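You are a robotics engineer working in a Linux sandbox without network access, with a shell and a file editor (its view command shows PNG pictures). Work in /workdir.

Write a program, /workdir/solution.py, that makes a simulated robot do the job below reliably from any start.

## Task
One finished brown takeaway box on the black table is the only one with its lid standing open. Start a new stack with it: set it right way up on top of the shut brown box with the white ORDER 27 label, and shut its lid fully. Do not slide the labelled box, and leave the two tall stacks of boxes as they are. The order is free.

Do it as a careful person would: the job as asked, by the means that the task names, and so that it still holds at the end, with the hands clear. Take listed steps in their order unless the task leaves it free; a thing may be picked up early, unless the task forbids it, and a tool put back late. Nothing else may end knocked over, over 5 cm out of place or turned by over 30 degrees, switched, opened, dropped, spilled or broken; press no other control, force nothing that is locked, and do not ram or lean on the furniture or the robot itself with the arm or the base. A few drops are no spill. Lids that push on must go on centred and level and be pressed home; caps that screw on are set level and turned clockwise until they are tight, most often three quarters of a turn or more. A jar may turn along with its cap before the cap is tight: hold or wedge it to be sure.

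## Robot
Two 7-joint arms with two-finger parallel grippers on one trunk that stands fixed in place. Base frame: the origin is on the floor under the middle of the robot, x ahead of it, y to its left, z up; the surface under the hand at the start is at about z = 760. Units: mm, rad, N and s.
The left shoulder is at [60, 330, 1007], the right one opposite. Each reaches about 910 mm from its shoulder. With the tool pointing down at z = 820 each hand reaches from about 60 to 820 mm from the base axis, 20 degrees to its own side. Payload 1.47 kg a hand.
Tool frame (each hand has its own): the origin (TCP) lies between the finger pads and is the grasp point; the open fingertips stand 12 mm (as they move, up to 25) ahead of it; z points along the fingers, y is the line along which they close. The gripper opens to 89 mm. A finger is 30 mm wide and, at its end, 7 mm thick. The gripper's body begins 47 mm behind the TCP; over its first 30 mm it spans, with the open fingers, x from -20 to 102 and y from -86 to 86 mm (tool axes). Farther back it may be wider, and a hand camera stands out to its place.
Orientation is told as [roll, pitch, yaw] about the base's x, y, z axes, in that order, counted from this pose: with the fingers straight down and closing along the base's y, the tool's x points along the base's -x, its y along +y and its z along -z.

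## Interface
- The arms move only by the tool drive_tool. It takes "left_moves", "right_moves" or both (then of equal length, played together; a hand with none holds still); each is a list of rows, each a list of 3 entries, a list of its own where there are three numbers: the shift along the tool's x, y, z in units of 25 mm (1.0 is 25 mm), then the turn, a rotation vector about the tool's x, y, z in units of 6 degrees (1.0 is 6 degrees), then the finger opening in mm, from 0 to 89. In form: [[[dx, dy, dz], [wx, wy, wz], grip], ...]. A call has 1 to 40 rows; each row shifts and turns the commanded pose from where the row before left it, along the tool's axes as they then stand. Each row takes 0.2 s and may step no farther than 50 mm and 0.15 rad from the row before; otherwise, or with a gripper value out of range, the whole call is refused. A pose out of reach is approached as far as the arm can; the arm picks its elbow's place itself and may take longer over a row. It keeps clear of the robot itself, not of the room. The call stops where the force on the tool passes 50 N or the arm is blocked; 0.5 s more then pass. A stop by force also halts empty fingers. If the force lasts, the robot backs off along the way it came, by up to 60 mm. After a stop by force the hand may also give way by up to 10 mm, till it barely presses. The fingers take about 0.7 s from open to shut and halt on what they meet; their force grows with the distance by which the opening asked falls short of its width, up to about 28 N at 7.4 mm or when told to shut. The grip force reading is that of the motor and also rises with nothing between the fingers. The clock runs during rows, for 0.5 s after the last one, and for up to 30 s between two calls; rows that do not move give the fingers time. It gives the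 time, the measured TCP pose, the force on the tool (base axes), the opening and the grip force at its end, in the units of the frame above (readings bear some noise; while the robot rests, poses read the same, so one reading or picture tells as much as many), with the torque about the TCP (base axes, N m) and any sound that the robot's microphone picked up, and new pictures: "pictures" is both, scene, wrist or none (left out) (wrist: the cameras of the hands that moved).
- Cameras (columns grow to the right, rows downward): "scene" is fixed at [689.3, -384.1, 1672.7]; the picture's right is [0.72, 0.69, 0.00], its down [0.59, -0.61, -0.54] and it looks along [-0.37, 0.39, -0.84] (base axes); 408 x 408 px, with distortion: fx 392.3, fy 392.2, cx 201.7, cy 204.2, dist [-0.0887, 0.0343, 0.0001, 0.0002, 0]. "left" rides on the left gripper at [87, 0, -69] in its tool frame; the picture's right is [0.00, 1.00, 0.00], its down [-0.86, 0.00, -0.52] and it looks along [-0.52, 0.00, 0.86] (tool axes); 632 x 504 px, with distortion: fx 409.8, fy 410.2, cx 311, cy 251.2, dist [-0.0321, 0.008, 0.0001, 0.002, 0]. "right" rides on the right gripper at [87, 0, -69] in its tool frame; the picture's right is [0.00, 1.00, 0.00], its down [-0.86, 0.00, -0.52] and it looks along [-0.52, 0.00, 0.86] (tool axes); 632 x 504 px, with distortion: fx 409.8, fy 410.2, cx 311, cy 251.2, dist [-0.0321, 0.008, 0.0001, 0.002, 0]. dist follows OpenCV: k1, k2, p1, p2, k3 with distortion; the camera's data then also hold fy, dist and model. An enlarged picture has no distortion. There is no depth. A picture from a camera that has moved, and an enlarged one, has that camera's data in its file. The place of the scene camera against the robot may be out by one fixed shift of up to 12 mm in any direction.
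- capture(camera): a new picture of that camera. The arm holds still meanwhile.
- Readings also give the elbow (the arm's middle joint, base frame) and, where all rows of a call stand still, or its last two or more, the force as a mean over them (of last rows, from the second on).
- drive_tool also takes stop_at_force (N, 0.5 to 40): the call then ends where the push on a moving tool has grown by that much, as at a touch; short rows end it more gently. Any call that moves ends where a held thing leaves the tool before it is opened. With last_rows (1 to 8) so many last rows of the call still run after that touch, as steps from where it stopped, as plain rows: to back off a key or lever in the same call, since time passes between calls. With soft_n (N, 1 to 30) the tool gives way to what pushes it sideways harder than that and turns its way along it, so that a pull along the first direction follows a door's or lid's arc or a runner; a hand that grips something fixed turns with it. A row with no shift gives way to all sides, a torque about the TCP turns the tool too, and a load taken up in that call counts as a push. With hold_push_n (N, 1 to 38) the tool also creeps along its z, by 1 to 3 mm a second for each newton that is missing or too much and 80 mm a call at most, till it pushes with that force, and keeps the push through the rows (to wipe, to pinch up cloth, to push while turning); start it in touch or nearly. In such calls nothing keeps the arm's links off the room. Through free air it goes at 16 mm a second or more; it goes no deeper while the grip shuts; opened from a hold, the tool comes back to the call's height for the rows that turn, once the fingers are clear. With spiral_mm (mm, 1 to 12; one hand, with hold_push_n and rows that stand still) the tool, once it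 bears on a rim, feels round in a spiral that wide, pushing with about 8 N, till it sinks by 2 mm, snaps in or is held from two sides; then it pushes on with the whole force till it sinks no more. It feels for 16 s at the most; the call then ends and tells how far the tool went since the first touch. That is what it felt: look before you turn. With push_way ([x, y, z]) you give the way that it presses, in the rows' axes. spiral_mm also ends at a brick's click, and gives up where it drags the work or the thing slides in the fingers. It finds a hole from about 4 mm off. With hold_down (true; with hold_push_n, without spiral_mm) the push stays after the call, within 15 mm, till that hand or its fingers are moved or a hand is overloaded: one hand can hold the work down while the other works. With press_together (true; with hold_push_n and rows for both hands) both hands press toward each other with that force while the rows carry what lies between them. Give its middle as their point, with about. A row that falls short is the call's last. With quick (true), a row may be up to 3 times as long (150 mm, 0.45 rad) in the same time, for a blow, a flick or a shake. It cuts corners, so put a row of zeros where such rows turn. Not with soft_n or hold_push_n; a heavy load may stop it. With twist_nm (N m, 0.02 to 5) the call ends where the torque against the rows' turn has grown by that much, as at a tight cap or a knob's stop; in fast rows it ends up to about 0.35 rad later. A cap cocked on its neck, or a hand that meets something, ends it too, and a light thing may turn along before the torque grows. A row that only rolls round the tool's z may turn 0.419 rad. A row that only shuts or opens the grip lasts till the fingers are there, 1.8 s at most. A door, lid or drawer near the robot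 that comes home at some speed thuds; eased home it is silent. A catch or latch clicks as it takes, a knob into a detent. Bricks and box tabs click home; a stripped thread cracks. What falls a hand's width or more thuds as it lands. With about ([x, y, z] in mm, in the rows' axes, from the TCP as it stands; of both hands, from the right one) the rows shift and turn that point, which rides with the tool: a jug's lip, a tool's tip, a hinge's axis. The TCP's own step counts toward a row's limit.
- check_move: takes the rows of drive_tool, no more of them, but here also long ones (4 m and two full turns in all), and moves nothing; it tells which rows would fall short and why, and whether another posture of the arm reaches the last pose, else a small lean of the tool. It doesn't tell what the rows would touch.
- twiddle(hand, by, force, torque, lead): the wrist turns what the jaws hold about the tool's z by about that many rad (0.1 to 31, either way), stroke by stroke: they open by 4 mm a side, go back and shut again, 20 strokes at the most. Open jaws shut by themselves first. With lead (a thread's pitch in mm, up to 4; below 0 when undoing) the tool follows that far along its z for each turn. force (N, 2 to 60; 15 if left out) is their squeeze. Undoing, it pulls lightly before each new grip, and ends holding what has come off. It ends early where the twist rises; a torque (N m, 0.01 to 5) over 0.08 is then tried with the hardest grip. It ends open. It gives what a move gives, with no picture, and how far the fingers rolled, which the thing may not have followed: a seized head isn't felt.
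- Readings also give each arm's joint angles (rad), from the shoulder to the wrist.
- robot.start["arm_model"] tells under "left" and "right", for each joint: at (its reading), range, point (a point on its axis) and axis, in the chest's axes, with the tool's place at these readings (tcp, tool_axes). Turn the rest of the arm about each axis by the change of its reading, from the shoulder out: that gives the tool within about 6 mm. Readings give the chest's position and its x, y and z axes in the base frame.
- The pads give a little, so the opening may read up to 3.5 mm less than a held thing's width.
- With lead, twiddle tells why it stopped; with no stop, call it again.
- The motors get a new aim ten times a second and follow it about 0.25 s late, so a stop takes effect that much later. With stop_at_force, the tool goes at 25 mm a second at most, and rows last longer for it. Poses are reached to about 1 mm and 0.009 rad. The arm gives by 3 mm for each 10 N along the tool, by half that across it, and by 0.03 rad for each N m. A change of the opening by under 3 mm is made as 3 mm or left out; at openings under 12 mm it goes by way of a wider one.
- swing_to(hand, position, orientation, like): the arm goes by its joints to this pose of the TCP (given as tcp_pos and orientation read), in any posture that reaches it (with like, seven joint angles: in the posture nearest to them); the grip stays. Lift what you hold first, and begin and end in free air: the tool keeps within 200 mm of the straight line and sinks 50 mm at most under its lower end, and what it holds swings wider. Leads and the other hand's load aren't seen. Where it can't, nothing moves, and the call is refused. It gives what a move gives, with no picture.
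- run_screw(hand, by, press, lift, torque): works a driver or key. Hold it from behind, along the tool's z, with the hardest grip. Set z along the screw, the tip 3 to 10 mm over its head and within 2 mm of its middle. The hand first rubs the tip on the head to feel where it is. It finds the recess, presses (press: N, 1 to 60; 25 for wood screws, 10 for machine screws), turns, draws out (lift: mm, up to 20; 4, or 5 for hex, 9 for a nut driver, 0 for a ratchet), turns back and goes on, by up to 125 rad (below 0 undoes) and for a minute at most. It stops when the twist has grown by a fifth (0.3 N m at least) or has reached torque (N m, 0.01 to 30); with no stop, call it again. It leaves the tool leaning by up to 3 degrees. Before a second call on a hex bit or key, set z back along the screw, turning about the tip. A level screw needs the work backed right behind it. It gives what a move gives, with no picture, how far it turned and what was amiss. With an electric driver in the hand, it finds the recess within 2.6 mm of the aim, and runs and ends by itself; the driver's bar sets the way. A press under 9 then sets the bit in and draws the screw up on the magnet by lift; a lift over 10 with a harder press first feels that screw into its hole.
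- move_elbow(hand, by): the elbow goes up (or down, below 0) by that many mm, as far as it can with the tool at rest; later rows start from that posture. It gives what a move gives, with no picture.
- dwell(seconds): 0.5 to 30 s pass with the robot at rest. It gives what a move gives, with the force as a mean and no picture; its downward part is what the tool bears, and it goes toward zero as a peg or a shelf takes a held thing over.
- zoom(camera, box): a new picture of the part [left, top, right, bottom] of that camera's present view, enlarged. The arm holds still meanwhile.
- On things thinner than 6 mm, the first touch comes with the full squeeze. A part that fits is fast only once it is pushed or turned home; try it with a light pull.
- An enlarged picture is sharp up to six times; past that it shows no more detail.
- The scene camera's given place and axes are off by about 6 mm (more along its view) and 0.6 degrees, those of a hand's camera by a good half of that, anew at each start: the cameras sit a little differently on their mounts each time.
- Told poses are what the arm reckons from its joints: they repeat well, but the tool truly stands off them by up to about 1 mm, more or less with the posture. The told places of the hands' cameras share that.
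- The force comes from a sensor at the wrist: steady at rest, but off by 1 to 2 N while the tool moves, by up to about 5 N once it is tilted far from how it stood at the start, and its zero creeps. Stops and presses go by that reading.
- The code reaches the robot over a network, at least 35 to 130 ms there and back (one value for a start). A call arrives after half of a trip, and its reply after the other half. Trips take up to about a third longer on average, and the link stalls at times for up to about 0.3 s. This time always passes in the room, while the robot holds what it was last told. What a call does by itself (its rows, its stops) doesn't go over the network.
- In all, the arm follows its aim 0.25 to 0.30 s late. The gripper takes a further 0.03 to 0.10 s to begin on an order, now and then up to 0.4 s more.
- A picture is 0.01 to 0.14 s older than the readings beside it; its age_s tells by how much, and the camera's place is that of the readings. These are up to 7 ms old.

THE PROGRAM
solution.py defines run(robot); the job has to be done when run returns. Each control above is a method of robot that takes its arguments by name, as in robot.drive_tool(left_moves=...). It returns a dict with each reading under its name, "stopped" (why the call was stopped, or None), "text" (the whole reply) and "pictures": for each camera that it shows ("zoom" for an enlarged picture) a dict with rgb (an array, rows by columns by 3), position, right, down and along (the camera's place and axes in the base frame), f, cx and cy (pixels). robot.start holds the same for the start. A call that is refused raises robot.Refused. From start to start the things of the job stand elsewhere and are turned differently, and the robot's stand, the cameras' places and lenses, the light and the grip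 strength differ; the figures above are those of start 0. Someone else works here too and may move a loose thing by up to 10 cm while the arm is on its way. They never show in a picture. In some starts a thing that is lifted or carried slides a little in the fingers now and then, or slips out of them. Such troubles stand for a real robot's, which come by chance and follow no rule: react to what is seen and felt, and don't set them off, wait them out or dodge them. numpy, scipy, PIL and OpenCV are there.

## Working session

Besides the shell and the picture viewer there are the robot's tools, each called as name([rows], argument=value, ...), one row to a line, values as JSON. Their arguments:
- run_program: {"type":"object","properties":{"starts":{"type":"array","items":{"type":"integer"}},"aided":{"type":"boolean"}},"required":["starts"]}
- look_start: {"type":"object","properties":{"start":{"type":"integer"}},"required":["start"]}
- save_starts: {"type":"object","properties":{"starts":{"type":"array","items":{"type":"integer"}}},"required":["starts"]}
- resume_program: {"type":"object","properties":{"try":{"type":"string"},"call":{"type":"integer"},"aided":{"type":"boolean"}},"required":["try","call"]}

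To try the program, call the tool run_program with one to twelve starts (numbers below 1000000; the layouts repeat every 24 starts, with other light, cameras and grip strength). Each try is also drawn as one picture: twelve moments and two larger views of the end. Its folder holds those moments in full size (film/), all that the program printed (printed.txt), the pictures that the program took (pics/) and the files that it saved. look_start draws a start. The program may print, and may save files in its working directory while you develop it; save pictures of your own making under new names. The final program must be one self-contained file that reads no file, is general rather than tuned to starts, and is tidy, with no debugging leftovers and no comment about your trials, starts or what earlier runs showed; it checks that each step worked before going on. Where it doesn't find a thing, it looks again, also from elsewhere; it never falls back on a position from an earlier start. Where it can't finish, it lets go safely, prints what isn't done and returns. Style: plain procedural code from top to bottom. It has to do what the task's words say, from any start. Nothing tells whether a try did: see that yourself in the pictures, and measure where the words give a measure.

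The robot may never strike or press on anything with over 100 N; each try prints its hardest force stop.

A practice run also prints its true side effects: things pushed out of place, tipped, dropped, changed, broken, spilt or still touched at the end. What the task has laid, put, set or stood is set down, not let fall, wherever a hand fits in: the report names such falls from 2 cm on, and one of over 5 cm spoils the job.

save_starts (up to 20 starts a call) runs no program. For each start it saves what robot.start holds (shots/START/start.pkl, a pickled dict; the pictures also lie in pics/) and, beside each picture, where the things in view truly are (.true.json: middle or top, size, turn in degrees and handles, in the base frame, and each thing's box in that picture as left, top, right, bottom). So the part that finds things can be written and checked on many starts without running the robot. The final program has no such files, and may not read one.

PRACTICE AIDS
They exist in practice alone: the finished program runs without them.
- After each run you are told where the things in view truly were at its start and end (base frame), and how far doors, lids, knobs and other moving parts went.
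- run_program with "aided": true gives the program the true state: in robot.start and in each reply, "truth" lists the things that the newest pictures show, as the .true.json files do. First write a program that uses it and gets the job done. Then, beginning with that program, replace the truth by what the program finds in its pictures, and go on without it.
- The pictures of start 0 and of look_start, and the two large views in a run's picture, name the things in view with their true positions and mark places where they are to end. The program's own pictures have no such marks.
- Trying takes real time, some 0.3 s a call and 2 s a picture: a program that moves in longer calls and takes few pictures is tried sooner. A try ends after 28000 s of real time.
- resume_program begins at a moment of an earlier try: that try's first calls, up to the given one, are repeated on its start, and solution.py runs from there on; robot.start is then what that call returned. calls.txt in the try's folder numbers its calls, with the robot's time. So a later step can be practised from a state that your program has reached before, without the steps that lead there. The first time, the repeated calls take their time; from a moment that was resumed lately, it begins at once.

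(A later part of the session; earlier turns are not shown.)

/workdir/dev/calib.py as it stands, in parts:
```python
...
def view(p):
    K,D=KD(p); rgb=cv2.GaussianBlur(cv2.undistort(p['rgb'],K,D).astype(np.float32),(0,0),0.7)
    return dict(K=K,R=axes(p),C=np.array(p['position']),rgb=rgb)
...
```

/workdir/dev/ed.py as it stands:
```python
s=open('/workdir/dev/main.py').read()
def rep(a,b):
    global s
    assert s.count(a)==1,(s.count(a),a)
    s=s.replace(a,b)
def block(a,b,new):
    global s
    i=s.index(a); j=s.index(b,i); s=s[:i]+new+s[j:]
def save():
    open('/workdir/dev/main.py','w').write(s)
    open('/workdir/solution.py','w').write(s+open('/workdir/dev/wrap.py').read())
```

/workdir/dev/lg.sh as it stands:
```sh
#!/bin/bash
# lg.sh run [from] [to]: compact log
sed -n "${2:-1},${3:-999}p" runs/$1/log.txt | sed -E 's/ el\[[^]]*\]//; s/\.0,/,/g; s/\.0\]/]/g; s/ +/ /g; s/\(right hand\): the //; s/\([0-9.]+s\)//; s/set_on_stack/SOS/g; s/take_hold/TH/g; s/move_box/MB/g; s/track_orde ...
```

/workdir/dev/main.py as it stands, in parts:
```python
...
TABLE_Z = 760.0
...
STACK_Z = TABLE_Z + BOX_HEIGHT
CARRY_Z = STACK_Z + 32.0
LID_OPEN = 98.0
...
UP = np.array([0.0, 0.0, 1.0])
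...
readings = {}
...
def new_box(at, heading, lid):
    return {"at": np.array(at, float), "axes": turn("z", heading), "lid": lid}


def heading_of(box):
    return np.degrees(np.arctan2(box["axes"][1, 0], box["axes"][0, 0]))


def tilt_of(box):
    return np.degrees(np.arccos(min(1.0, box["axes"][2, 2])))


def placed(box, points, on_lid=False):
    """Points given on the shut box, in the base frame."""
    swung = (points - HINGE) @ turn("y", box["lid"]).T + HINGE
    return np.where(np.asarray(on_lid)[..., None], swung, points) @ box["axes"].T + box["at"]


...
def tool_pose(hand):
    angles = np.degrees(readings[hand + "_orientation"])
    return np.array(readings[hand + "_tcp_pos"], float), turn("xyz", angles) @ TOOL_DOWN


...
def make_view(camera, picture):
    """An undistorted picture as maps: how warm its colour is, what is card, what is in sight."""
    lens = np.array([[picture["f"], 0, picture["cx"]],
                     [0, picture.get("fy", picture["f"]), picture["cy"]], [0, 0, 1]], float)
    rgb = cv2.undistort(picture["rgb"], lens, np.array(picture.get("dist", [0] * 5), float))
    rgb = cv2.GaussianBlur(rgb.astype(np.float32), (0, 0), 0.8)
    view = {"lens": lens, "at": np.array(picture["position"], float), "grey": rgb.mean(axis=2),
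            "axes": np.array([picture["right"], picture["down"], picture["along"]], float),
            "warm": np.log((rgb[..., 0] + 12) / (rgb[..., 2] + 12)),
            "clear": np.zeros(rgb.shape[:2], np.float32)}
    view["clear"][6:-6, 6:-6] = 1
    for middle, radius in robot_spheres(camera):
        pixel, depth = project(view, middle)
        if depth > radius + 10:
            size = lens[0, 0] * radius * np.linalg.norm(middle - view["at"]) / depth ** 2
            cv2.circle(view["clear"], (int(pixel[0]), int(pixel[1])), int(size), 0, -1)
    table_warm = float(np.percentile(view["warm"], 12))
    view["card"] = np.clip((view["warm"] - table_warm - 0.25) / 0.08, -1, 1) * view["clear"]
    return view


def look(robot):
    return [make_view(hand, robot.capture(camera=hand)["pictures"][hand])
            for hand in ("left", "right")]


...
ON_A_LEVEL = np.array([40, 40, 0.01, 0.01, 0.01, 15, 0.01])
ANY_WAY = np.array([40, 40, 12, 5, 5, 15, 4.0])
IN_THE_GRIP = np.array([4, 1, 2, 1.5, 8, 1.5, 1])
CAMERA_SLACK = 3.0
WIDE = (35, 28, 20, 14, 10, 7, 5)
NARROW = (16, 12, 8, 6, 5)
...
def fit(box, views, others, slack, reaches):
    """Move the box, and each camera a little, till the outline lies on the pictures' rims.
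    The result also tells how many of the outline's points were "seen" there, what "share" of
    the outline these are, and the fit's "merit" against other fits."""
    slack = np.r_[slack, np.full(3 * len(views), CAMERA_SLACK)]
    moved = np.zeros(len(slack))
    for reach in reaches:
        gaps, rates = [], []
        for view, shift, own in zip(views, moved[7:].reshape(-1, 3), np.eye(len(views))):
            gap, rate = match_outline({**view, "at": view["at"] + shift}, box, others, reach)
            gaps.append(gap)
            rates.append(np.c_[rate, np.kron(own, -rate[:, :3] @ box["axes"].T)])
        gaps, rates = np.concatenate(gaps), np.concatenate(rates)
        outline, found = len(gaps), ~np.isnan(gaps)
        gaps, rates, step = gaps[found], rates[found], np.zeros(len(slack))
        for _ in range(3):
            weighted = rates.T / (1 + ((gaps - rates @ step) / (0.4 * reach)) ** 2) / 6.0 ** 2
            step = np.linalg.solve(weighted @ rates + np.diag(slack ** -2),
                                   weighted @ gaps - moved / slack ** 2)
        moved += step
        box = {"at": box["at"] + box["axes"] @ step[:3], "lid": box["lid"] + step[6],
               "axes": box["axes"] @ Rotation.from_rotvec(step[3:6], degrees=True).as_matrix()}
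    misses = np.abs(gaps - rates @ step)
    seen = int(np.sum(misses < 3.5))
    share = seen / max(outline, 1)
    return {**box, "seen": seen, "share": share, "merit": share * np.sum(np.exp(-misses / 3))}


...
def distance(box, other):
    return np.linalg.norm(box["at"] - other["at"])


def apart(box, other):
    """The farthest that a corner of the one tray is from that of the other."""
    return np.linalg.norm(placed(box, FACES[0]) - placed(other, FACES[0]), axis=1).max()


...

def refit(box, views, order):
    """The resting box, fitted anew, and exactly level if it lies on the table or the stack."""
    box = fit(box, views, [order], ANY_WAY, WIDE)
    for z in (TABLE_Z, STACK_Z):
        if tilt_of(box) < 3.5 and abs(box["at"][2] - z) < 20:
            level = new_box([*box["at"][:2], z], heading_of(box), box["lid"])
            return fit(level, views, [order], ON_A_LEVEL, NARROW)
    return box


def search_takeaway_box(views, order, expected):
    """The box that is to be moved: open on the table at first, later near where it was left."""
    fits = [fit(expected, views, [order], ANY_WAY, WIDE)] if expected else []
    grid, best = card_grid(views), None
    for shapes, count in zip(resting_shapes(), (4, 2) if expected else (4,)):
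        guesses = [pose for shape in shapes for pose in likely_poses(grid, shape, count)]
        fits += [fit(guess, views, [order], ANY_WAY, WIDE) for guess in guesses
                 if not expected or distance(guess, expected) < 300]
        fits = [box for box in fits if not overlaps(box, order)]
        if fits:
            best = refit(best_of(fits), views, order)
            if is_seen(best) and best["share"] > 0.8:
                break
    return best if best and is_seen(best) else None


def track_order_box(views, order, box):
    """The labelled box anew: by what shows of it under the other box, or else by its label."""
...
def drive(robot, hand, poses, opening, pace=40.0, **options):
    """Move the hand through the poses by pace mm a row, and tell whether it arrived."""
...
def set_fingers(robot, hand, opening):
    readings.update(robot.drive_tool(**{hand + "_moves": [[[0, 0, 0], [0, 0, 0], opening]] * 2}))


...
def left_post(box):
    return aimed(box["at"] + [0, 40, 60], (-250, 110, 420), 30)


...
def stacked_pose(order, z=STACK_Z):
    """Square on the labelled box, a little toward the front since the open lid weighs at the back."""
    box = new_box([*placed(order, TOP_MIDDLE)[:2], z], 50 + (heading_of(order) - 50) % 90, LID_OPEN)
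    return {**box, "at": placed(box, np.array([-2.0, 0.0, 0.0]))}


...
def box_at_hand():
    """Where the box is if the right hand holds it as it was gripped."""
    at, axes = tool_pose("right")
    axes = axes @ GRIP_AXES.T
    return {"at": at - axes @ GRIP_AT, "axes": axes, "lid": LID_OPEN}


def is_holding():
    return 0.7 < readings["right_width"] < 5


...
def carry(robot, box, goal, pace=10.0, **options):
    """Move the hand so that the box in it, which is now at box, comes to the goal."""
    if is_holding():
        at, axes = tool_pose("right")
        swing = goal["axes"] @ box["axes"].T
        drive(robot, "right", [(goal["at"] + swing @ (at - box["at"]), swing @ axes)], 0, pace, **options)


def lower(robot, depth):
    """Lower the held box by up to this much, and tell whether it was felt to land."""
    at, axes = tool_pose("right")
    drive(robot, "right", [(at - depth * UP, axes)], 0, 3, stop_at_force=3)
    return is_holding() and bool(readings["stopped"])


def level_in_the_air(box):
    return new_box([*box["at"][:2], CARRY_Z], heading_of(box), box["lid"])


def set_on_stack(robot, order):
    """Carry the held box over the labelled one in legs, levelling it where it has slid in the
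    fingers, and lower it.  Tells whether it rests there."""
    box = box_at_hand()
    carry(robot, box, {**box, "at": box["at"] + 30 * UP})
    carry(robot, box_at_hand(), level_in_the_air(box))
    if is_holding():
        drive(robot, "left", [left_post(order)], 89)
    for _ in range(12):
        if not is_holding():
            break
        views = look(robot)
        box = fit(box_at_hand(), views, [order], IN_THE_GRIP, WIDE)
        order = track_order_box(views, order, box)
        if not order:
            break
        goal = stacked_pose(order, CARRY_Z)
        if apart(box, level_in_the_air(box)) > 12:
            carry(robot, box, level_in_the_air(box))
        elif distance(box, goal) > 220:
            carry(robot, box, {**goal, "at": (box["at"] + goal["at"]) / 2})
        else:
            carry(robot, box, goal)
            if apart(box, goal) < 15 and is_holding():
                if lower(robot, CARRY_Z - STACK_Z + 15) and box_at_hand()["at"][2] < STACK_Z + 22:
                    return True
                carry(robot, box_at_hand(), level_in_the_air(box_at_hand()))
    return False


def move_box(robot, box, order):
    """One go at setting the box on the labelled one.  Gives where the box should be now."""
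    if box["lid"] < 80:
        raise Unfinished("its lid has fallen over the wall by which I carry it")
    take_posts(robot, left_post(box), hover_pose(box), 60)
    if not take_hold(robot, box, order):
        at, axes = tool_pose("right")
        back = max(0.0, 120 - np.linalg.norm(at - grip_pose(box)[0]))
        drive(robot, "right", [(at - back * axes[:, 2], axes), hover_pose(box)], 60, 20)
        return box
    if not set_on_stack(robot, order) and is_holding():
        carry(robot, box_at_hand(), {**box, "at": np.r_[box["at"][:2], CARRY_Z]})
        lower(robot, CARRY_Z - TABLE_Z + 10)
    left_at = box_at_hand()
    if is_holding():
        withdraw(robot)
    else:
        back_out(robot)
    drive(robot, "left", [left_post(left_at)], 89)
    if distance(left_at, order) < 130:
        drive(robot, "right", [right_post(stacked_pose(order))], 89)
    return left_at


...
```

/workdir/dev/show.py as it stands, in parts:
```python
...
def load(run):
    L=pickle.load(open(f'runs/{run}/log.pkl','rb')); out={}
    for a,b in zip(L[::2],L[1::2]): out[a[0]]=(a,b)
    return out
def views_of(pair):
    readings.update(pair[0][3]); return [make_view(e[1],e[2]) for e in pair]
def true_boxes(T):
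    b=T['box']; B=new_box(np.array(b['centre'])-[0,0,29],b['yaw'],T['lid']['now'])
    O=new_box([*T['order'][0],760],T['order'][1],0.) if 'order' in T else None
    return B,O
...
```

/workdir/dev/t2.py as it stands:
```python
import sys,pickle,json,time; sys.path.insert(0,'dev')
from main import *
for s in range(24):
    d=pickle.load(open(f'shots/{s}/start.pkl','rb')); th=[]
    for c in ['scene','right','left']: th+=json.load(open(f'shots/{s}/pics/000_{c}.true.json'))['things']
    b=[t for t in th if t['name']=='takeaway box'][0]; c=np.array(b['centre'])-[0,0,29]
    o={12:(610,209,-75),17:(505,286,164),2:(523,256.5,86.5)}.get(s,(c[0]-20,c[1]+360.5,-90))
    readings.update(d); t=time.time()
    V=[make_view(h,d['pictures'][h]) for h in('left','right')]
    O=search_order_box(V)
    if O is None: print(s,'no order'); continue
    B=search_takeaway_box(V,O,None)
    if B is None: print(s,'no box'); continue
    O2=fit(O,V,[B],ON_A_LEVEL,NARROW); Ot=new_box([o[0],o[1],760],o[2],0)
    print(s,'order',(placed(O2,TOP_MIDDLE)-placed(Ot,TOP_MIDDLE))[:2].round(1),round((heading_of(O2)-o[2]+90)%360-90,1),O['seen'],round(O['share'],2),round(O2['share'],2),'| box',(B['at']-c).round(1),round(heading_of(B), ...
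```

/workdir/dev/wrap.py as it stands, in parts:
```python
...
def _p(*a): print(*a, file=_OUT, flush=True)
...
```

View /workdir/dev/v.png

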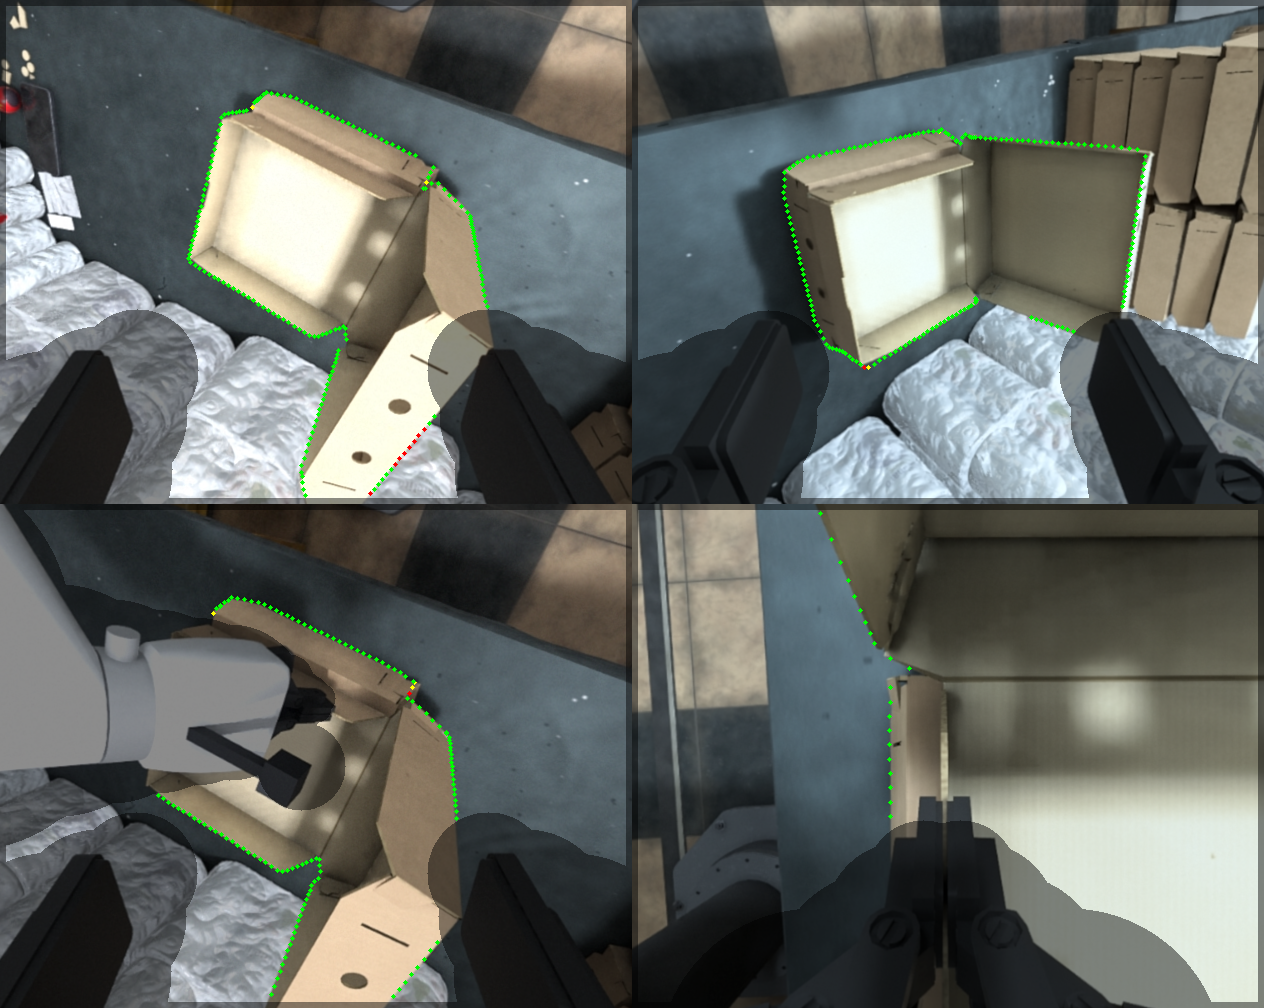

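```bash
cd /workdir; python3 - <<'E'
import sys; sys.path.insert(0,'dev')
from ed import *
rep('''    view["clear"][6:-6, 6:-6] = 1
''','''    view["clear"][6:-6, 6:-6] = cv2.dilate(rgb[..., 2], np.ones((3, 3)))[6:-6, 6:-6] < 240
''')
rep('IN_THE_GRIP = np.array([4, 1, 2, 1.5, 8, 1.5, 1])','IN_THE_GRIP = np.array([6, 0.3, 10, 0.3, 5, 0.3, 0.01])\nFIXED = np.full(7, 0.01)')
rep('''    return {**box, "seen": seen, "share": share, "merit": share * np.sum(np.exp(-misses / 3))}''',
'''    return {**box, "seen": seen, "share": share, "merit": share * np.sum(np.exp(-misses / 3)),
            "shifts": moved[7:].reshape(-1, 3)}''')
rep('''the outline these are, and the fit's "merit" against other fits."""''','''the outline these are, the fit's "merit" against other fits, and the cameras' "shifts"."""''')
block('def refit(','def search_takeaway_box','''def refit(box, views, order):
    """The resting box, fitted anew, and exactly level if it lies on the table or the stack."""
    box = fit(box, views, [order], ANY_WAY, WIDE)
    for z in (TABLE_Z, STACK_Z):
        if tilt_of(box) < 8 and abs(box["at"][2] - z) < 22:
            lid = LID_OPEN if box["lid"] > LID_OPEN - 10 else box["lid"]
            level = new_box([*box["at"][:2], z], heading_of(box), lid)
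            level = fit(level, views, [order], ON_A_LEVEL, NARROW)
            if level["merit"] > 0.6 * box["merit"]:
                return level
    return box


''')
block('def lower(','def level_in_the_air','''def lower(robot, floor):
    """Lower the held box till it is felt to land, twice at one height.  Tells whether it was."""
    at, axes = tool_pose("right")
    lowest, landed = at - (box_at_hand()["at"][2] - floor + 15) * UP, np.inf
    for _ in range(5):
        drive(robot, "right", [(lowest, axes)], 0, 3, stop_at_force=3)
        if not (is_holding() and readings["stopped"]):
            break
        before, landed = landed, tool_pose("right")[0][2]
        if before - landed < 3:
            return True
    return False


''')
block('def set_on_stack(','def move_box(','''def set_on_stack(robot, order):
    """Carry the held box over the labelled one in legs, levelling it where it has slid in the
    fingers, and lower it.  Tells whether it rests there."""
    box = box_at_hand()
    # The grip says where the box is just now, which shows how each camera is off.
    shifts = fit(box, look(robot), [order], FIXED, WIDE)["shifts"]
    carry(robot, box, {**box, "at": box["at"] + 25 * UP})
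    carry(robot, box_at_hand(), level_in_the_air(box))
    for _ in range(10):
        if not is_holding():
            break
        views = [{**view, "at": view["at"] + shift} for view, shift in zip(look(robot), shifts)]
        box = fit(box_at_hand(), views, [order], IN_THE_GRIP, WIDE)
        if distance(box, order) < 250:
            order = track_order_box(views, order, box)
            if not order:
                break
        goal = stacked_pose(order, CARRY_Z)
        if apart(box, level_in_the_air(box)) > 12:
            carry(robot, box, level_in_the_air(box))
        elif apart(box, goal) > 15:
            if distance(box, goal) > 220:
                goal["at"] = (box["at"] + goal["at"]) / 2
            drive(robot, "left", [left_post({"at": np.r_[goal["at"][:2], TABLE_Z]})], 89)
            carry(robot, box, goal)
        else:
            carry(robot, box, goal)
            if is_holding() and lower(robot, STACK_Z):
                return True
            carry(robot, box_at_hand(), level_in_the_air(box_at_hand()))
    return False


''')
rep('''        lower(robot, CARRY_Z - TABLE_Z + 10)
    left_at''','''        lower(robot, TABLE_Z)
    left_at''')
rep('''            lower(robot, CARRY_Z - TABLE_Z + 10)
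''','''            lower(robot, TABLE_Z)
''')
save()
E
cat > dev/t4.py <<'E'
"""offline: refit on all logged looks at a resting box; in-grip fits with calibration"""
import sys,glob,pickle; sys.path.insert(0,'dev')
from show import *
np.set_printoptions(suppress=True,precision=1,linewidth=200)
for run in sys.argv[1:]:
    P=load(run); E=[]; shifts=None; last=None; G=[]
    for n,pair in P.items():
        T=pair[1][4]
        if 'order' not in T: continue
        V=views_of(pair); B,O=true_boxes(T); held=is_holding()
        if not held:
            shifts=None
            if T['box']['tilt']>1: continue
            b=refit({**B,'at':B['at']+[4,-4,0]},V,O); f=fit({**B,'at':B['at']+[4,-4,0]},V,[O],ANY_WAY,WIDE)
            E.append([*(b['at']-B['at']),tilt_of(b),tilt_of(f),b['merit']/f['merit'],b['seen'],b['share']*100])
        else:
            if shifts is None:
                # calibrate on the last look before the grip, with the true pose
                lp=P[last]; V0=views_of(lp); B0,_=true_boxes(lp[1][4]); shifts=fit(B0,V0,[O],FIXED,WIDE)['shifts']; V=views_of(pair)
            V=[{**v,'at':v['at']+s} for v,s in zip(V,shifts)]
            b=fit(box_at_hand(),V,[O],IN_THE_GRIP,WIDE); c=placed(b,np.array([0,0,29.]))
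            G.append([n,*(c-T['box']['centre']),tilt_of(b),T['box']['tilt'],b['seen'],b['share']*100,c[2]])
        if not held: last=n
    E=np.array(E); print(run,'rest n',len(E),'max|err|',np.abs(E[:,:3]).max(0),'tilt',E[:,3].max().round(1),'free tilt',E[:,4].max().round(1),'merit ratio min',E[:,5].min().round(2),'seen',E[:,6].min(),'share',E[:,7].min().round())
    print(np.array(G[:14]))
E
python3 dev/t4.py 011_start2 011_start12 011_start26 010_start20
```

```text
011_start2 rest n 51 max|err| [6.1 3.9 0. ] tilt 0.0 free tilt 3.8 merit ratio min 0.74 seen 116.0 share 90.0
[[ 20.    0.9  -2.6   0.9   0.8   0.   83.   98.8 885.9]
 [ 23.    0.3  -2.4   4.2   2.6   3.   56.   98.2 889.2]
 [ 26.    0.5  -0.6   3.7   5.7   6.   88.  100.  882.7]
 [ 29.    1.2  -0.6   4.8   0.8   1.   89.   98.9 883.8]
 [ 57.    0.8  -1.5   2.1   0.6   0.   88.   98.9 887.1]
 [ 85.    1.4  -1.    2.2   0.5   0.   93.  100.  886.2]
 [113.    1.5  -0.6   1.7   0.9   0.   88.   97.8 886.7]
 [141.    1.3  -0.8   1.8   1.3   0.   88.   98.9 887.8]
 [169.    1.8  -1.1   2.9   1.1   0.   90.   98.9 887.9]
 [197.    1.3  -1.3   8.9   0.8   0.   97.  100.  861.9]
 [202.    1.4  -1.5   7.9   0.7   0.   99.  100.  861.9]
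 [207.    1.8  -1.5   7.6   0.9   0.   99.  100.  861.6]
 [212.    1.7  -1.3   7.7   0.8   0.   99.  100.  861.7]
 [217.    1.4  -1.7   8.2   0.9   0.  100.  100.  862.2]]
011_start12 rest n 47 max|err| [9.  4.8 0. ] tilt 0.0 free tilt 6.0 merit ratio min 0.84 seen 93.0 share 96.0
[[ 33.    0.    0.6  -0.4   0.4   0.   78.   95.1 883.6]
 [ 36.   -0.2  -0.1   1.8   0.3   0.   62.  100.  885.8]
 [ 39.    0.8  -0.7  -0.9   0.8   1.   92.   98.9 883.1]
 [ 42.    1.1  -0.9  -1.9   0.2   0.   88.   97.8 882.1]
 [ 70.    0.3  -2.3  -2.3   0.4   0.   87.   96.7 882.7]
 [127.    1.   -2.   -2.8   0.3   0.   84.   93.3 882.2]
 [155.    1.2  -0.4  -4.1   0.2   0.   89.   96.7 881.9]
 [183.    0.7  -2.2  -2.6   0.4   0.   84.   95.5 882.4]
 [211.    0.7  -2.1  -1.5   2.1   2.   85.   95.5 881.5]
 [239.    1.1  -1.8  -2.8   0.7   1.   87.   92.6 882.2]]
011_start26 rest n 8 max|err| [4.2 3.8 0. ] tilt 0.0 free tilt 2.0 merit ratio min 0.94 seen 118.0 share 86.0
[[ 20.   -0.6  -0.4  -1.1   0.4   0.   90.  100.  882.9]
 [ 46.   -0.2   1.9  13.9   2.8   1.   72.   98.6 871.9]
 [ 49.    0.    0.7  13.3   2.5   6.   70.  100.  872.3]
 [ 52.    0.3   0.5   3.2   8.6   8.   65.   98.5 862.2]
 [ 55.   -0.3   0.    4.8   3.    3.   66.  100.  862.8]
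 [ 58.   -0.4  -0.9   2.3   0.4   1.  102.   98.1 860.3]
 [ 63.   -1.    0.9   2.8   2.    2.   97.   99.  862.8]
 [ 68.   -0.3   1.1   2.1   3.3   3.   99.  100.  864.1]
 [ 71.   -0.   -0.2   1.3   1.3   1.   98.   99.  867.3]
 [ 76.   -0.3   1.6   2.1   4.4   5.   96.   99.  866.1]
 [ 79.   -1.    0.5   1.6   1.5   1.   98.   98.  867.6]]
010_start20 rest n 12 max|err| [2.4 1.3 0. ] tilt 0.0 free tilt 2.2 merit ratio min 0.89 seen 119.0 share 91.0
[[ 35.   -0.7  -0.6  -5.3   0.2   0.   90.  100.  879.7]
 [ 38.   -0.4   0.5  -0.5   0.4   1.   80.   98.8 883.5]
 [ 41.   -0.5   1.   -0.1   0.    0.   88.   98.9 884.9]]
```

```bash
cd /workdir; dev/lg.sh 011_start26 | grep -v 'TH<MB\|refit<TH\|take_posts\|withdraw\|^ord' | head -70
```

```text
search_order_box<survey: [520.3 258.3 789. ] h86.9 t0.0 l-0.0 n120 s0.95  || T [520, -81, 789] 90.0 tilt 0 lid 98.0 ord [523. 256.]
SEARCH<survey: [517.1 -82.2 789. ] h89.7 t0.0 l100.0 n292 s0.92  || T [520, -81, 789] 90.0 tilt 0 lid 98.0 ord [523. 256.]
 #16 r set_fingers<TH t16 [410. -29. 801.] w2.0 F[0.5, 0.3, -0.1] 
 #17 r carry<SOS t17 [410. -28. 830.] w2.0 F[0.4, 0.4, -1.4] 
 #18 r carry<SOS t19 [410. -30. 896.] w2.0 F[0.1, 0.4, -1.5] 
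 #19 l SOS<MB t21 [ 353. 401. 1166.] w88.8 F[-0.7, 0, -0.2] 
fit<SOS: [514.9 -80.8 884.8] h90.8 t1.8 l97.7 n89 s0.99  || T [516, -81, 884] 90.0 tilt 0 lid 98.0 ord [523. 256.]
 #22 r carry<SOS t24 [410. 37. 897.] w0.0 F[0.2, 0.5, -0.7] 8 held thing left the tool; the commanded 
 #23 r set_fingers<back_out t25 [410. 37. 897.] w49.6 F[0.2, -0.1, -0.4] 
 #24 r back_out<MB t27 [406. -93. 912.] w49.6 F[0, 0.1, -0.6] 
 #25 r back_out<MB t30 [ 408. -92. 1112.] w59.6 F[0.4, 0.5, -0.7] 
 #26 l MB t32 [ 349. 126. 1265.] w88.8 F[-0.4, 0.6, -0.3] 
SEARCH<survey: [515.6 -37.9 812.2] h92.4 t10.4 l86.2 n248 s1.00  || T [520, -37, 812] 92.0 tilt 10 lid 85.9 ord [523. 256.]
 #42 r set_fingers<TH t44 [408. 8. 825.] w2.0 F[0.5, 0.5, -0.6] 
 #43 r carry<SOS t46 [408. 9. 855.] w2.0 F[1.1, 0.7, -0.4] 
 #44 r carry<SOS t48 [409. 16. 896.] w2.0 F[0.3, 0.4, -1.3] 
 #45 l SOS<MB t50 [ 350. 397. 1167.] w88.8 F[0.1, 0.2, -0.3] 
fit<SOS: [516.2 -29.3 884. ] h93.4 t5.7 l97.9 n52 s0.80  || T [517, -33, 858] 93.0 tilt 1 lid 98.0 ord [524. 257.]
 #48 r carry<SOS t51 [410. 12. 903.] w2.0 F[0.6, 0.3, -1.3] 
fit<SOS: [516. -29.4 885.8] h93.4 t3.1 l97.9 n51 s0.80  || T [517, -33, 859] 93.0 tilt 6 lid 98.0 ord [524. 257.]
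 #51 r carry<SOS t56 [417. 164. 906.] w2.0 F[0.9, 0.5, -1.6] 
fit<SOS: [518.2 105.8 884.9] h85.5 t5.9 l97.8 n32 s0.58  || T [518, 108, 859] 85.0 tilt 8 lid 98.0 ord [524. 257.]
 #54 r carry<SOS t57 [417. 168. 900.] w2.0 F[0.4, 0.8, -1.3] 
fit<SOS: [518.1 109.1 885.1] h85.6 t2.4 l97.9 n38 s0.63  || T [518, 109, 858] 85.0 tilt 3 lid 98.0 ord [524. 257.]
 #57 r carry<SOS t61 [417. 308. 896.] w2.0 F[0.3, 0.2, -1.4] 
fit<SOS: [519.7 249.7 883. ] h86.9 t1.5 l97.6 n50 s0.52  || T [520, 250, 858] 86.0 tilt 1 lid 98.0 ord [524. 257.]
 #60 r carry<SOS t62 [418. 311. 899.] w2.0 F[0.5, 0.3, -1.3] 
 #61 r lower<SOS t64 [418. 310. 890.] w2.0 F[0.8, 1, 0.7] 5 TOUCH
 #62 r carry<SOS t65 [418. 312. 896.] w2.0 F[0.4, 0.5, -1] 
fit<SOS: [519.2 250.7 884.1] h85.6 t4.0 l97.7 n48 s0.51  || T [520, 248, 860] 85.0 tilt 2 lid 98.0 ord [524. 257.]
 #65 r carry<SOS t67 [418. 309. 899.] w2.0 F[0.5, 0.6, -1.5] 
 #66 r lower<SOS t68 [418. 310. 889.] w2.0 F[0.4, 1.1, 0.2] 6 TOUCH
 #67 r carry<SOS t70 [419. 312. 896.] w2.0 F[0.3, 0.5, -1.3] 
fit<SOS: [519.8 250.4 882.2] h85.8 t4.8 l97.7 n58 s0.60  || T [520, 248, 862] 85.0 tilt 3 lid 98.0 ord [524. 257.]
 #70 r carry<SOS t71 [417. 308. 902.] w2.0 F[0.6, 0.5, -1.2] 
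fit<SOS: [518.8 247.8 885.4] h86.2 t0.2 l97.5 n57 s0.59  || T [519, 248, 866] 85.0 tilt 1 lid 98.0 ord [524. 257.]
 #73 r carry<SOS t72 [418. 311. 900.] w2.0 F[0.6, 0.3, -1.5] 
 #74 r lower<SOS t74 [418. 311. 888.] w2.0 F[0.8, 1, 0.6] 6 TOUCH
 #75 r carry<SOS t75 [419. 314. 896.] w2.0 F[0.5, 0.3, -1.1] 
fit<SOS: [519.9 252.1 882.5] h85.3 t6.1 l97.7 n57 s0.60  || T [520, 249, 864] 85.0 tilt 5 lid 98.0 ord [524. 257.]
 #78 r carry<SOS t77 [418. 310. 902.] w2.0 F[0.7, 0.6, -1.3] 
fit<SOS: [518.7 249.3 884.3] h85.7 t0.2 l97.5 n57 s0.59  || T [520, 249, 866] 85.0 tilt 1 lid 98.0 ord [524. 257.]
 #81 r carry<SOS t78 [418. 310. 902.] w2.0 F[0.6, 0.6, -1.5] 
 #82 r lower<SOS t80 [418. 310. 888.] w2.0 F[0.9, 1, 0.4] 7 TOUCH
 #86 l MB t87 [ 354. 396. 1254.] w88.8 F[0.1, 0.6, -0.7] 
 #87 r MB t90 [ 350. 28. 1193.] w88.8 F[0.3, 0.9, -0.6] 
SEARCH<survey: [517.1 248.5 853. ] h85.4 t0.0 l96.4 n230 s0.88  || T [520, 249, 853] 85.0 tilt 0 lid 98.0 ord [524. 257.]
 #90 l shut_lid t93 [ 537. 501. 1158.] w0.0 F[0.2, 0, -0.3] 
refit<shut_lid: [516.8 245.8 853. ] h84.4 t0.0 l97.7 n119 s0.97  || T [520, 249, 853] 85.0 tilt 0 lid 98.0 ord [524. 257.]
 #93 l shut_lid t95 [ 536. 494. 1055.] w0.0 F[-0.1, 0.2, -0.2] 
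 #94 l shut_lid t103 [511. 173. 933.] w0.0 F[0.2, -0.1, -0.4] 
 #95 l shut_lid t105 [510. 173. 913.] w0.0 F[0.6, 0.5, 0.7] 8 (left hand): the TOUCH
 #96 l shut_lid t108 [ 351. 393. 1231.] w0.0 F[-0.6, 0.1, -0.6] 
 #97 l set_fingers<shut_lid t110 [ 351. 393. 1231.] w88.8 F[-0.4, 0.3, -0.4] 
SEARCH<survey: [516.4 246.5 853. ] h85.2 t0.0 l-0.1 n159 s0.99  || T [520, 248, 853] 85.0 tilt 0 lid -0.0 ord [524. 257.]
```

```bash
cd /workdir; cat > dev/drops.py <<'E'

# ---- experiment: let go at set distances short of the labelled box, then recover
ATTEMPTS = 30
_DROPS = []
_sos = set_on_stack
def set_on_stack(robot, order):
    if not _DROPS: return _sos(robot, order)
    d, side, yaw = _DROPS.pop(0)
    box = box_at_hand()
    carry(robot, box, {**box, "at": box["at"] + 25 * UP})
    carry(robot, box_at_hand(), level_in_the_air(box))
    goal = new_box([order['at'][0] + side, order['at'][1] - d, CARRY_Z], 90 + yaw, LID_OPEN)
    drive(robot, "left", [left_post({"at": np.r_[goal["at"][:2], TABLE_Z]})], 89)
    carry(robot, box_at_hand(), goal)
    if is_holding():
        _p('=== DROP', d, side, yaw)
        set_fingers(robot, 'right', 12); set_fingers(robot, 'right', 0)
    return False
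E
mk(){ cat dev/main.py dev/wrap.py dev/drops.py > solution.py; echo "_DROPS += $1" >> solution.py; }
mk "[(d,10,0) for d in (300,285,270,255,240,210,160,110)]"
```

```text
(no output)
```

run_program(starts=[0,10], aided=true)

```text
start 0: the program ran to its end; ended at 15 s after 14 calls; force stops 0; side effects: none; picture: runs/012_start0/film.png
truly, at the start (base frame, mm): takeaway box middle [470.0, -131.0, 789.0], turned 90.0 degrees; box lid middle [470.0, 50.0, 874.0], turned to 98.0 degrees (shut 0.0, open 98.0)
truly, at the end (base frame, mm): takeaway box middle [470.0, -131.0, 789.0], turned 90.0 degrees; box lid middle [470.0, 50.0, 874.0], turned to 98.0 degrees (shut 0.0, open 98.0); box lid middle [450.0, 234.0, 808.0], turned to -0.0 degrees (shut 0.0, open 98.0); sleeve of 6 oz foam cups middle [659.0, -428.0, 975.0], turned -90.0 degrees
truly, parts that move: box lid turns from 0 (shut) to 98 (open) degrees: 98 at the start, 98 to 98 on the way, 98 at the end; box lid turns from 0 (shut) to 98 (open) degrees: 98 at the start, 98 to 98 on the way, 98 at the end; box lid turns from 0 (shut) to 98 (open) degrees: -0 at the start, -0 to -0 on the way, -0 at the end
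Not done: the box is not stacked and shut; I could not find the labelled box

start 10: the program ran to its end; ended at 13 s after 14 calls; force stops 0; side effects: none; picture: runs/012_start10/film.png
truly, at the start (base frame, mm): takeaway box middle [570.0, -81.0, 789.0], turned 90.0 degrees; box lid middle [570.0, 100.0, 874.0], turned to 98.0 degrees (shut 0.0, open 98.0)
truly, at the end (base frame, mm): takeaway box middle [570.0, -81.0, 789.0], turned 90.0 degrees; order box middle [550.0, 280.0, 789.0], turned -90.0 degrees; box lid middle [570.0, 100.0, 874.0], turned to 98.0 degrees (shut 0.0, open 98.0)
truly, parts that move: box lid turns from 0 (shut) to 98 (open) degrees: 98 at the start, 98 to 98 on the way, 98 at the end; box lid turns from 0 (shut) to 98 (open) degrees: 98 at the start, 98 to 98 on the way, 98 at the end; box lid turns from 0 (shut) to 98 (open) degrees: -0 at the start, -0 to -0 on the way, -0 at the end
Not done: the box is not stacked and shut; I could not find the labelled box
```

```bash
cd /workdir; python3 - <<'E'
import sys; sys.path.insert(0,'dev')
from ed import *
rep('''    view["clear"][6:-6, 6:-6] = cv2.dilate(rgb[..., 2], np.ones((3, 3)))[6:-6, 6:-6] < 240
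''','''    view["clear"][6:-6, 6:-6] = 1
''')
rep('''* view["clear"]
    return view''','''* view["clear"]
    view["clear"][cv2.dilate(rgb[..., 2], np.ones((3, 3))) > 240] = 0  # glare hides a rim
    return view''')
save()
E
python3 dev/t2.py | cut -c1-110 | awk '{printf "%s%s", $0, (NR%2?"   ":"\n")}' | sed -E 's/ +/ /g'
cat > dev/mk.sh <<'E'
cat dev/main.py dev/wrap.py dev/drops.py > solution.py; echo "_DROPS += $1" >> solution.py
E
sh dev/mk.sh "[(d,10,0) for d in (300,285,270,255,240,210,160,110)]"
```

```text
0 order [ 3.4 -3.6] 180.1 146 0.97 0.97 | box [ 2.8 -2.3 0. ] 90.2 0.0 98.0 333 0.99 t 0.7 1 order [-3.6 -0. ] -0.1 173 0.99 1.0 | box [-5. 0.5 0. ] 90.2 0.0 98.0 314 0.99 t 0.7
2 order [ 3.3 -4.6] 181.2 104 0.95 0.95 | box [ 2.1 -3.9 0. ] 90.0 0.0 98.0 266 0.93 t 0.6 3 order [-1.4 3.2] -0.1 177 0.99 1.0 | box [-2.4 2.2 0. ] 90.2 0.0 98.0 300 1.0 t 0.7
4 order [-0.5 -7.5] 180.1 119 0.98 0.98 | box [-1.3 -6.3 0. ] 90.1 0.0 98.0 238 1.0 t 0.6 5 order [ 3. -5.6] 0.4 157 0.98 1.0 | box [ 3.9 -4. 0. ] 90.3 0.0 98.0 337 0.99 t 0.7
6 order [-0.7 -1.9] -0.1 167 0.99 1.0 | box [-0.8 0.7 -0. ] 90.1 0.0 98.0 380 1.0 t 0.8 7 order [ 0. -3.1] 0.2 151 1.0 1.0 | box [-0.2 -0.4 -0. ] 90.3 0.0 98.0 251 0.99 t 0.8
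8 order [-0.2 2.8] -0.1 172 0.99 1.0 | box [-1.8 3. 0. ] 89.9 0.0 98.0 334 0.99 t 0.8 9 order [-1.7 -0.3] 0.4 142 0.99 0.99 | box [ 0.7 -0.3 0. ] 90.3 0.0 98.0 330 1.0 t 0.7
10 order [ 0.5 -1.1] 0.1 158 0.95 1.0 | box [ 0. -1. -0.] 90.0 0.0 98.0 315 1.0 t 0.6 11 order [ 0.9 -1.6] -0.1 152 0.98 1.0 | box [-1.8 -1.2 -0. ] 89.8 0.0 98.0 282 0.99 t 0.6
12 order [-3.2 -6.1] 180.4 182 0.96 0.97 | box [-3.7 -4.7 -0. ] 90.0 0.0 98.0 287 0.99 t 0.6 13 order [-9.9 1.3] 179.8 134 0.97 0.98 | box [-3.6 -4.3 -0. ] 89.7 0.0 98.0 276 0.98 t 0.6
14 order [-5. -3.7] 0.3 150 1.0 1.0 | box [-3.9 -2.9 0. ] 90.0 0.0 98.0 265 0.99 t 0.6 15 order [6.5 3.7] 180.0 133 0.98 0.98 | box [2.9 3.7 0. ] 90.0 0.0 98.0 252 1.0 t 0.7
16 order [ 3.4 -3.2] 0.4 157 0.99 1.0 | box [ 2.4 -1.6 -0. ] 90.3 0.0 98.0 370 0.99 t 0.7 17 order [-6.4 0.9] -0.4 150 1.0 1.0 | box [-5.2 -0.7 0. ] 90.2 0.0 98.0 347 0.99 t 0.6
18 order [1.9 0.9] 0.3 152 0.97 0.99 | box [ 0.6 -0.5 -0. ] 89.9 0.0 98.0 304 0.98 t 0.8 19 order [-0.5 -2.5] -0.0 172 0.99 1.0 | box [-1.5 -3. 0. ] 90.1 0.0 98.0 289 1.0 t 0.6
20 order [0.3 1.7] -0.3 148 1.0 1.0 | box [-2.4 1. 0. ] 90.1 0.0 98.0 290 1.0 t 0.6 21 order [-2.2 -0.8] 0.2 180 0.99 1.0 | box [-2.6 -0.9 0. ] 90.0 0.0 98.0 362 0.99 t 0.7
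22 order [-1.5 1.8] 0.6 139 0.99 1.0 | box [ 1.4 2.5 -0. ] 90.2 0.0 98.0 295 0.99 t 0.7 23 order [ 2.1 -2.8] -0.0 164 1.0 1.0 | box [ 1.2 -1. 0. ] 89.9 0.0 98.0 301 1.0 t 0.6
```

run_program(starts=[0,10], aided=true)

```text
start 0: the program ran to its end; ended at 208 s after 173 calls; force stops 0; side effects: near box tipped; near box lid is still touched; near box was dropped, not set down; takeaway box was let fall 18 cm into its place; picture: runs/013_start0/film.png
truly, at the start (base frame, mm): takeaway box middle [470.0, -131.0, 789.0], turned 90.0 degrees; box lid middle [470.0, 50.0, 874.0], turned to 98.0 degrees (shut 0.0, open 98.0)
truly, at the end (base frame, mm): takeaway box middle [274.0, -127.0, 871.0], turned -163.0 degrees; box lid middle [118.0, -70.0, 872.0], turned to 75.6 degrees (shut 0.0, open 98.0); box lid middle [451.0, 236.0, 808.0], turned to -0.0 degrees (shut 0.0, open 98.0)
truly, parts that move: box lid turns from 0 (shut) to 98 (open) degrees: 98 at the start, 83.7 to 98 on the way, 98 at the end; box lid turns from 0 (shut) to 98 (open) degrees: 98 at the start, 98 to 98 on the way, 98 at the end; box lid turns from 0 (shut) to 98 (open) degrees: -0 at the start, -0 to -0 on the way, -0 at the end; tray right corner tab turns from 90 (shut) to 0 (open) degrees: -0.1 at the start, -0.1 to -0.1 on the way, -0.1 at the end; tray right corner tab turns from 90 (shut) to 0 (open) degrees: -0 at the start, -0 to -0 on the way, -0 at the end; tray right corner tab turns from 90 (shut) to 0 (open) degrees: -0 at the start, -0 to -0 on the way, -0 at the end; tray right corner tab turns from 90 (shut) to 0 (open) degrees: 0.3 at the start, 0.3 to 0.3 on the way, 0.3 at the end; tray right corner tab turns from 90 (shut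) to 0 (open) degrees: -0 at the start, -0 to -0 on the way, -0 at the end
Not done: the box is not stacked and shut; I could not find both boxes

start 10: the program ran to its end; ended at 221 s after 281 calls; force stops 0; side effects: near box tipped; near box lid is still touched; picture: runs/013_start10/film.png
truly, at the start (base frame, mm): takeaway box middle [570.0, -81.0, 789.0], turned 90.0 degrees; box lid middle [570.0, 100.0, 874.0], turned to 98.0 degrees (shut 0.0, open 98.0)
truly, at the end (base frame, mm): takeaway box middle [602.0, -180.0, 946.0], turned 173.0 degrees; box lid middle [471.0, -116.0, 1082.0], turned to 98.0 degrees (shut 0.0, open 98.0); sleeve of 6 oz foam cups middle [759.0, -378.0, 975.0], turned -90.0 degrees; sleeve of 6 oz foam cups middle [827.0, -349.0, 945.0], turned -90.0 degrees; sleeve of 12 oz foam cups middle [908.0, -330.0, 975.0], turned -90.0 degrees; rubber ball middle [625.0, -375.0, 782.0], turned -138.0 degrees; purple toilet roll pack middle [935.0, -110.0, 1045.0], turned -88.0 degrees; sleeve of 6 oz foam cups middle [916.0, -243.0, 945.0], turned -90.0 degrees; phone middle [662.0, -312.0, 765.0], turned -83.0 degrees; purple toilet roll pack middle [937.0, -108.0, 1235.0], turned -89.0 degrees; cardboard disc middle [556.0, -336.0, 761.0], turned -90.0 degrees; cardboard disc middle [568.0, -350.0, 761.0], turned -90.0 degrees; cardboard disc middle [540.0, -346.0, 761.0], turned -90.0 degrees; cardboard scrap middle [481.0, -360.0, 761.0], turned -90.0 degrees; cardboard scrap middle [594.0, -399.0, 761.0], turned -90.0 degrees; cardboard disc middle [572.0, -401.0, 761.0], turned -90.0 degrees
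truly, parts that move: box lid turns from 0 (shut) to 98 (open) degrees: 98 at the start, 79.3 to 98 on the way, 98 at the end; box lid turns from 0 (shut) to 98 (open) degrees: 98 at the start, 98 to 98 on the way, 98 at the end; box lid turns from 0 (shut) to 98 (open) degrees: -0 at the start, -0 to -0 on the way, -0 at the end; tray right corner tab turns from 90 (shut) to 0 (open) degrees: -0.1 at the start, -0.1 to -0.1 on the way, -0.1 at the end; tray right corner tab turns from 90 (shut) to 0 (open) degrees: -0 at the start, -0 to -0 on the way, -0 at the end; tray right corner tab turns from 90 (shut) to 0 (open) degrees: -0 at the start, -0 to -0 on the way, -0 at the end; tray right corner tab turns from 90 (shut) to 0 (open) degrees: 0.3 at the start, 0.3 to 0.3 on the way, 0.3 at the end; tray right corner tab turns from 90 (shut) to 0 (open) degrees: -0 at the start, -0 to -0 on the way, -0 at the end
Not done: the box is not stacked and shut; it is not on the stack
```

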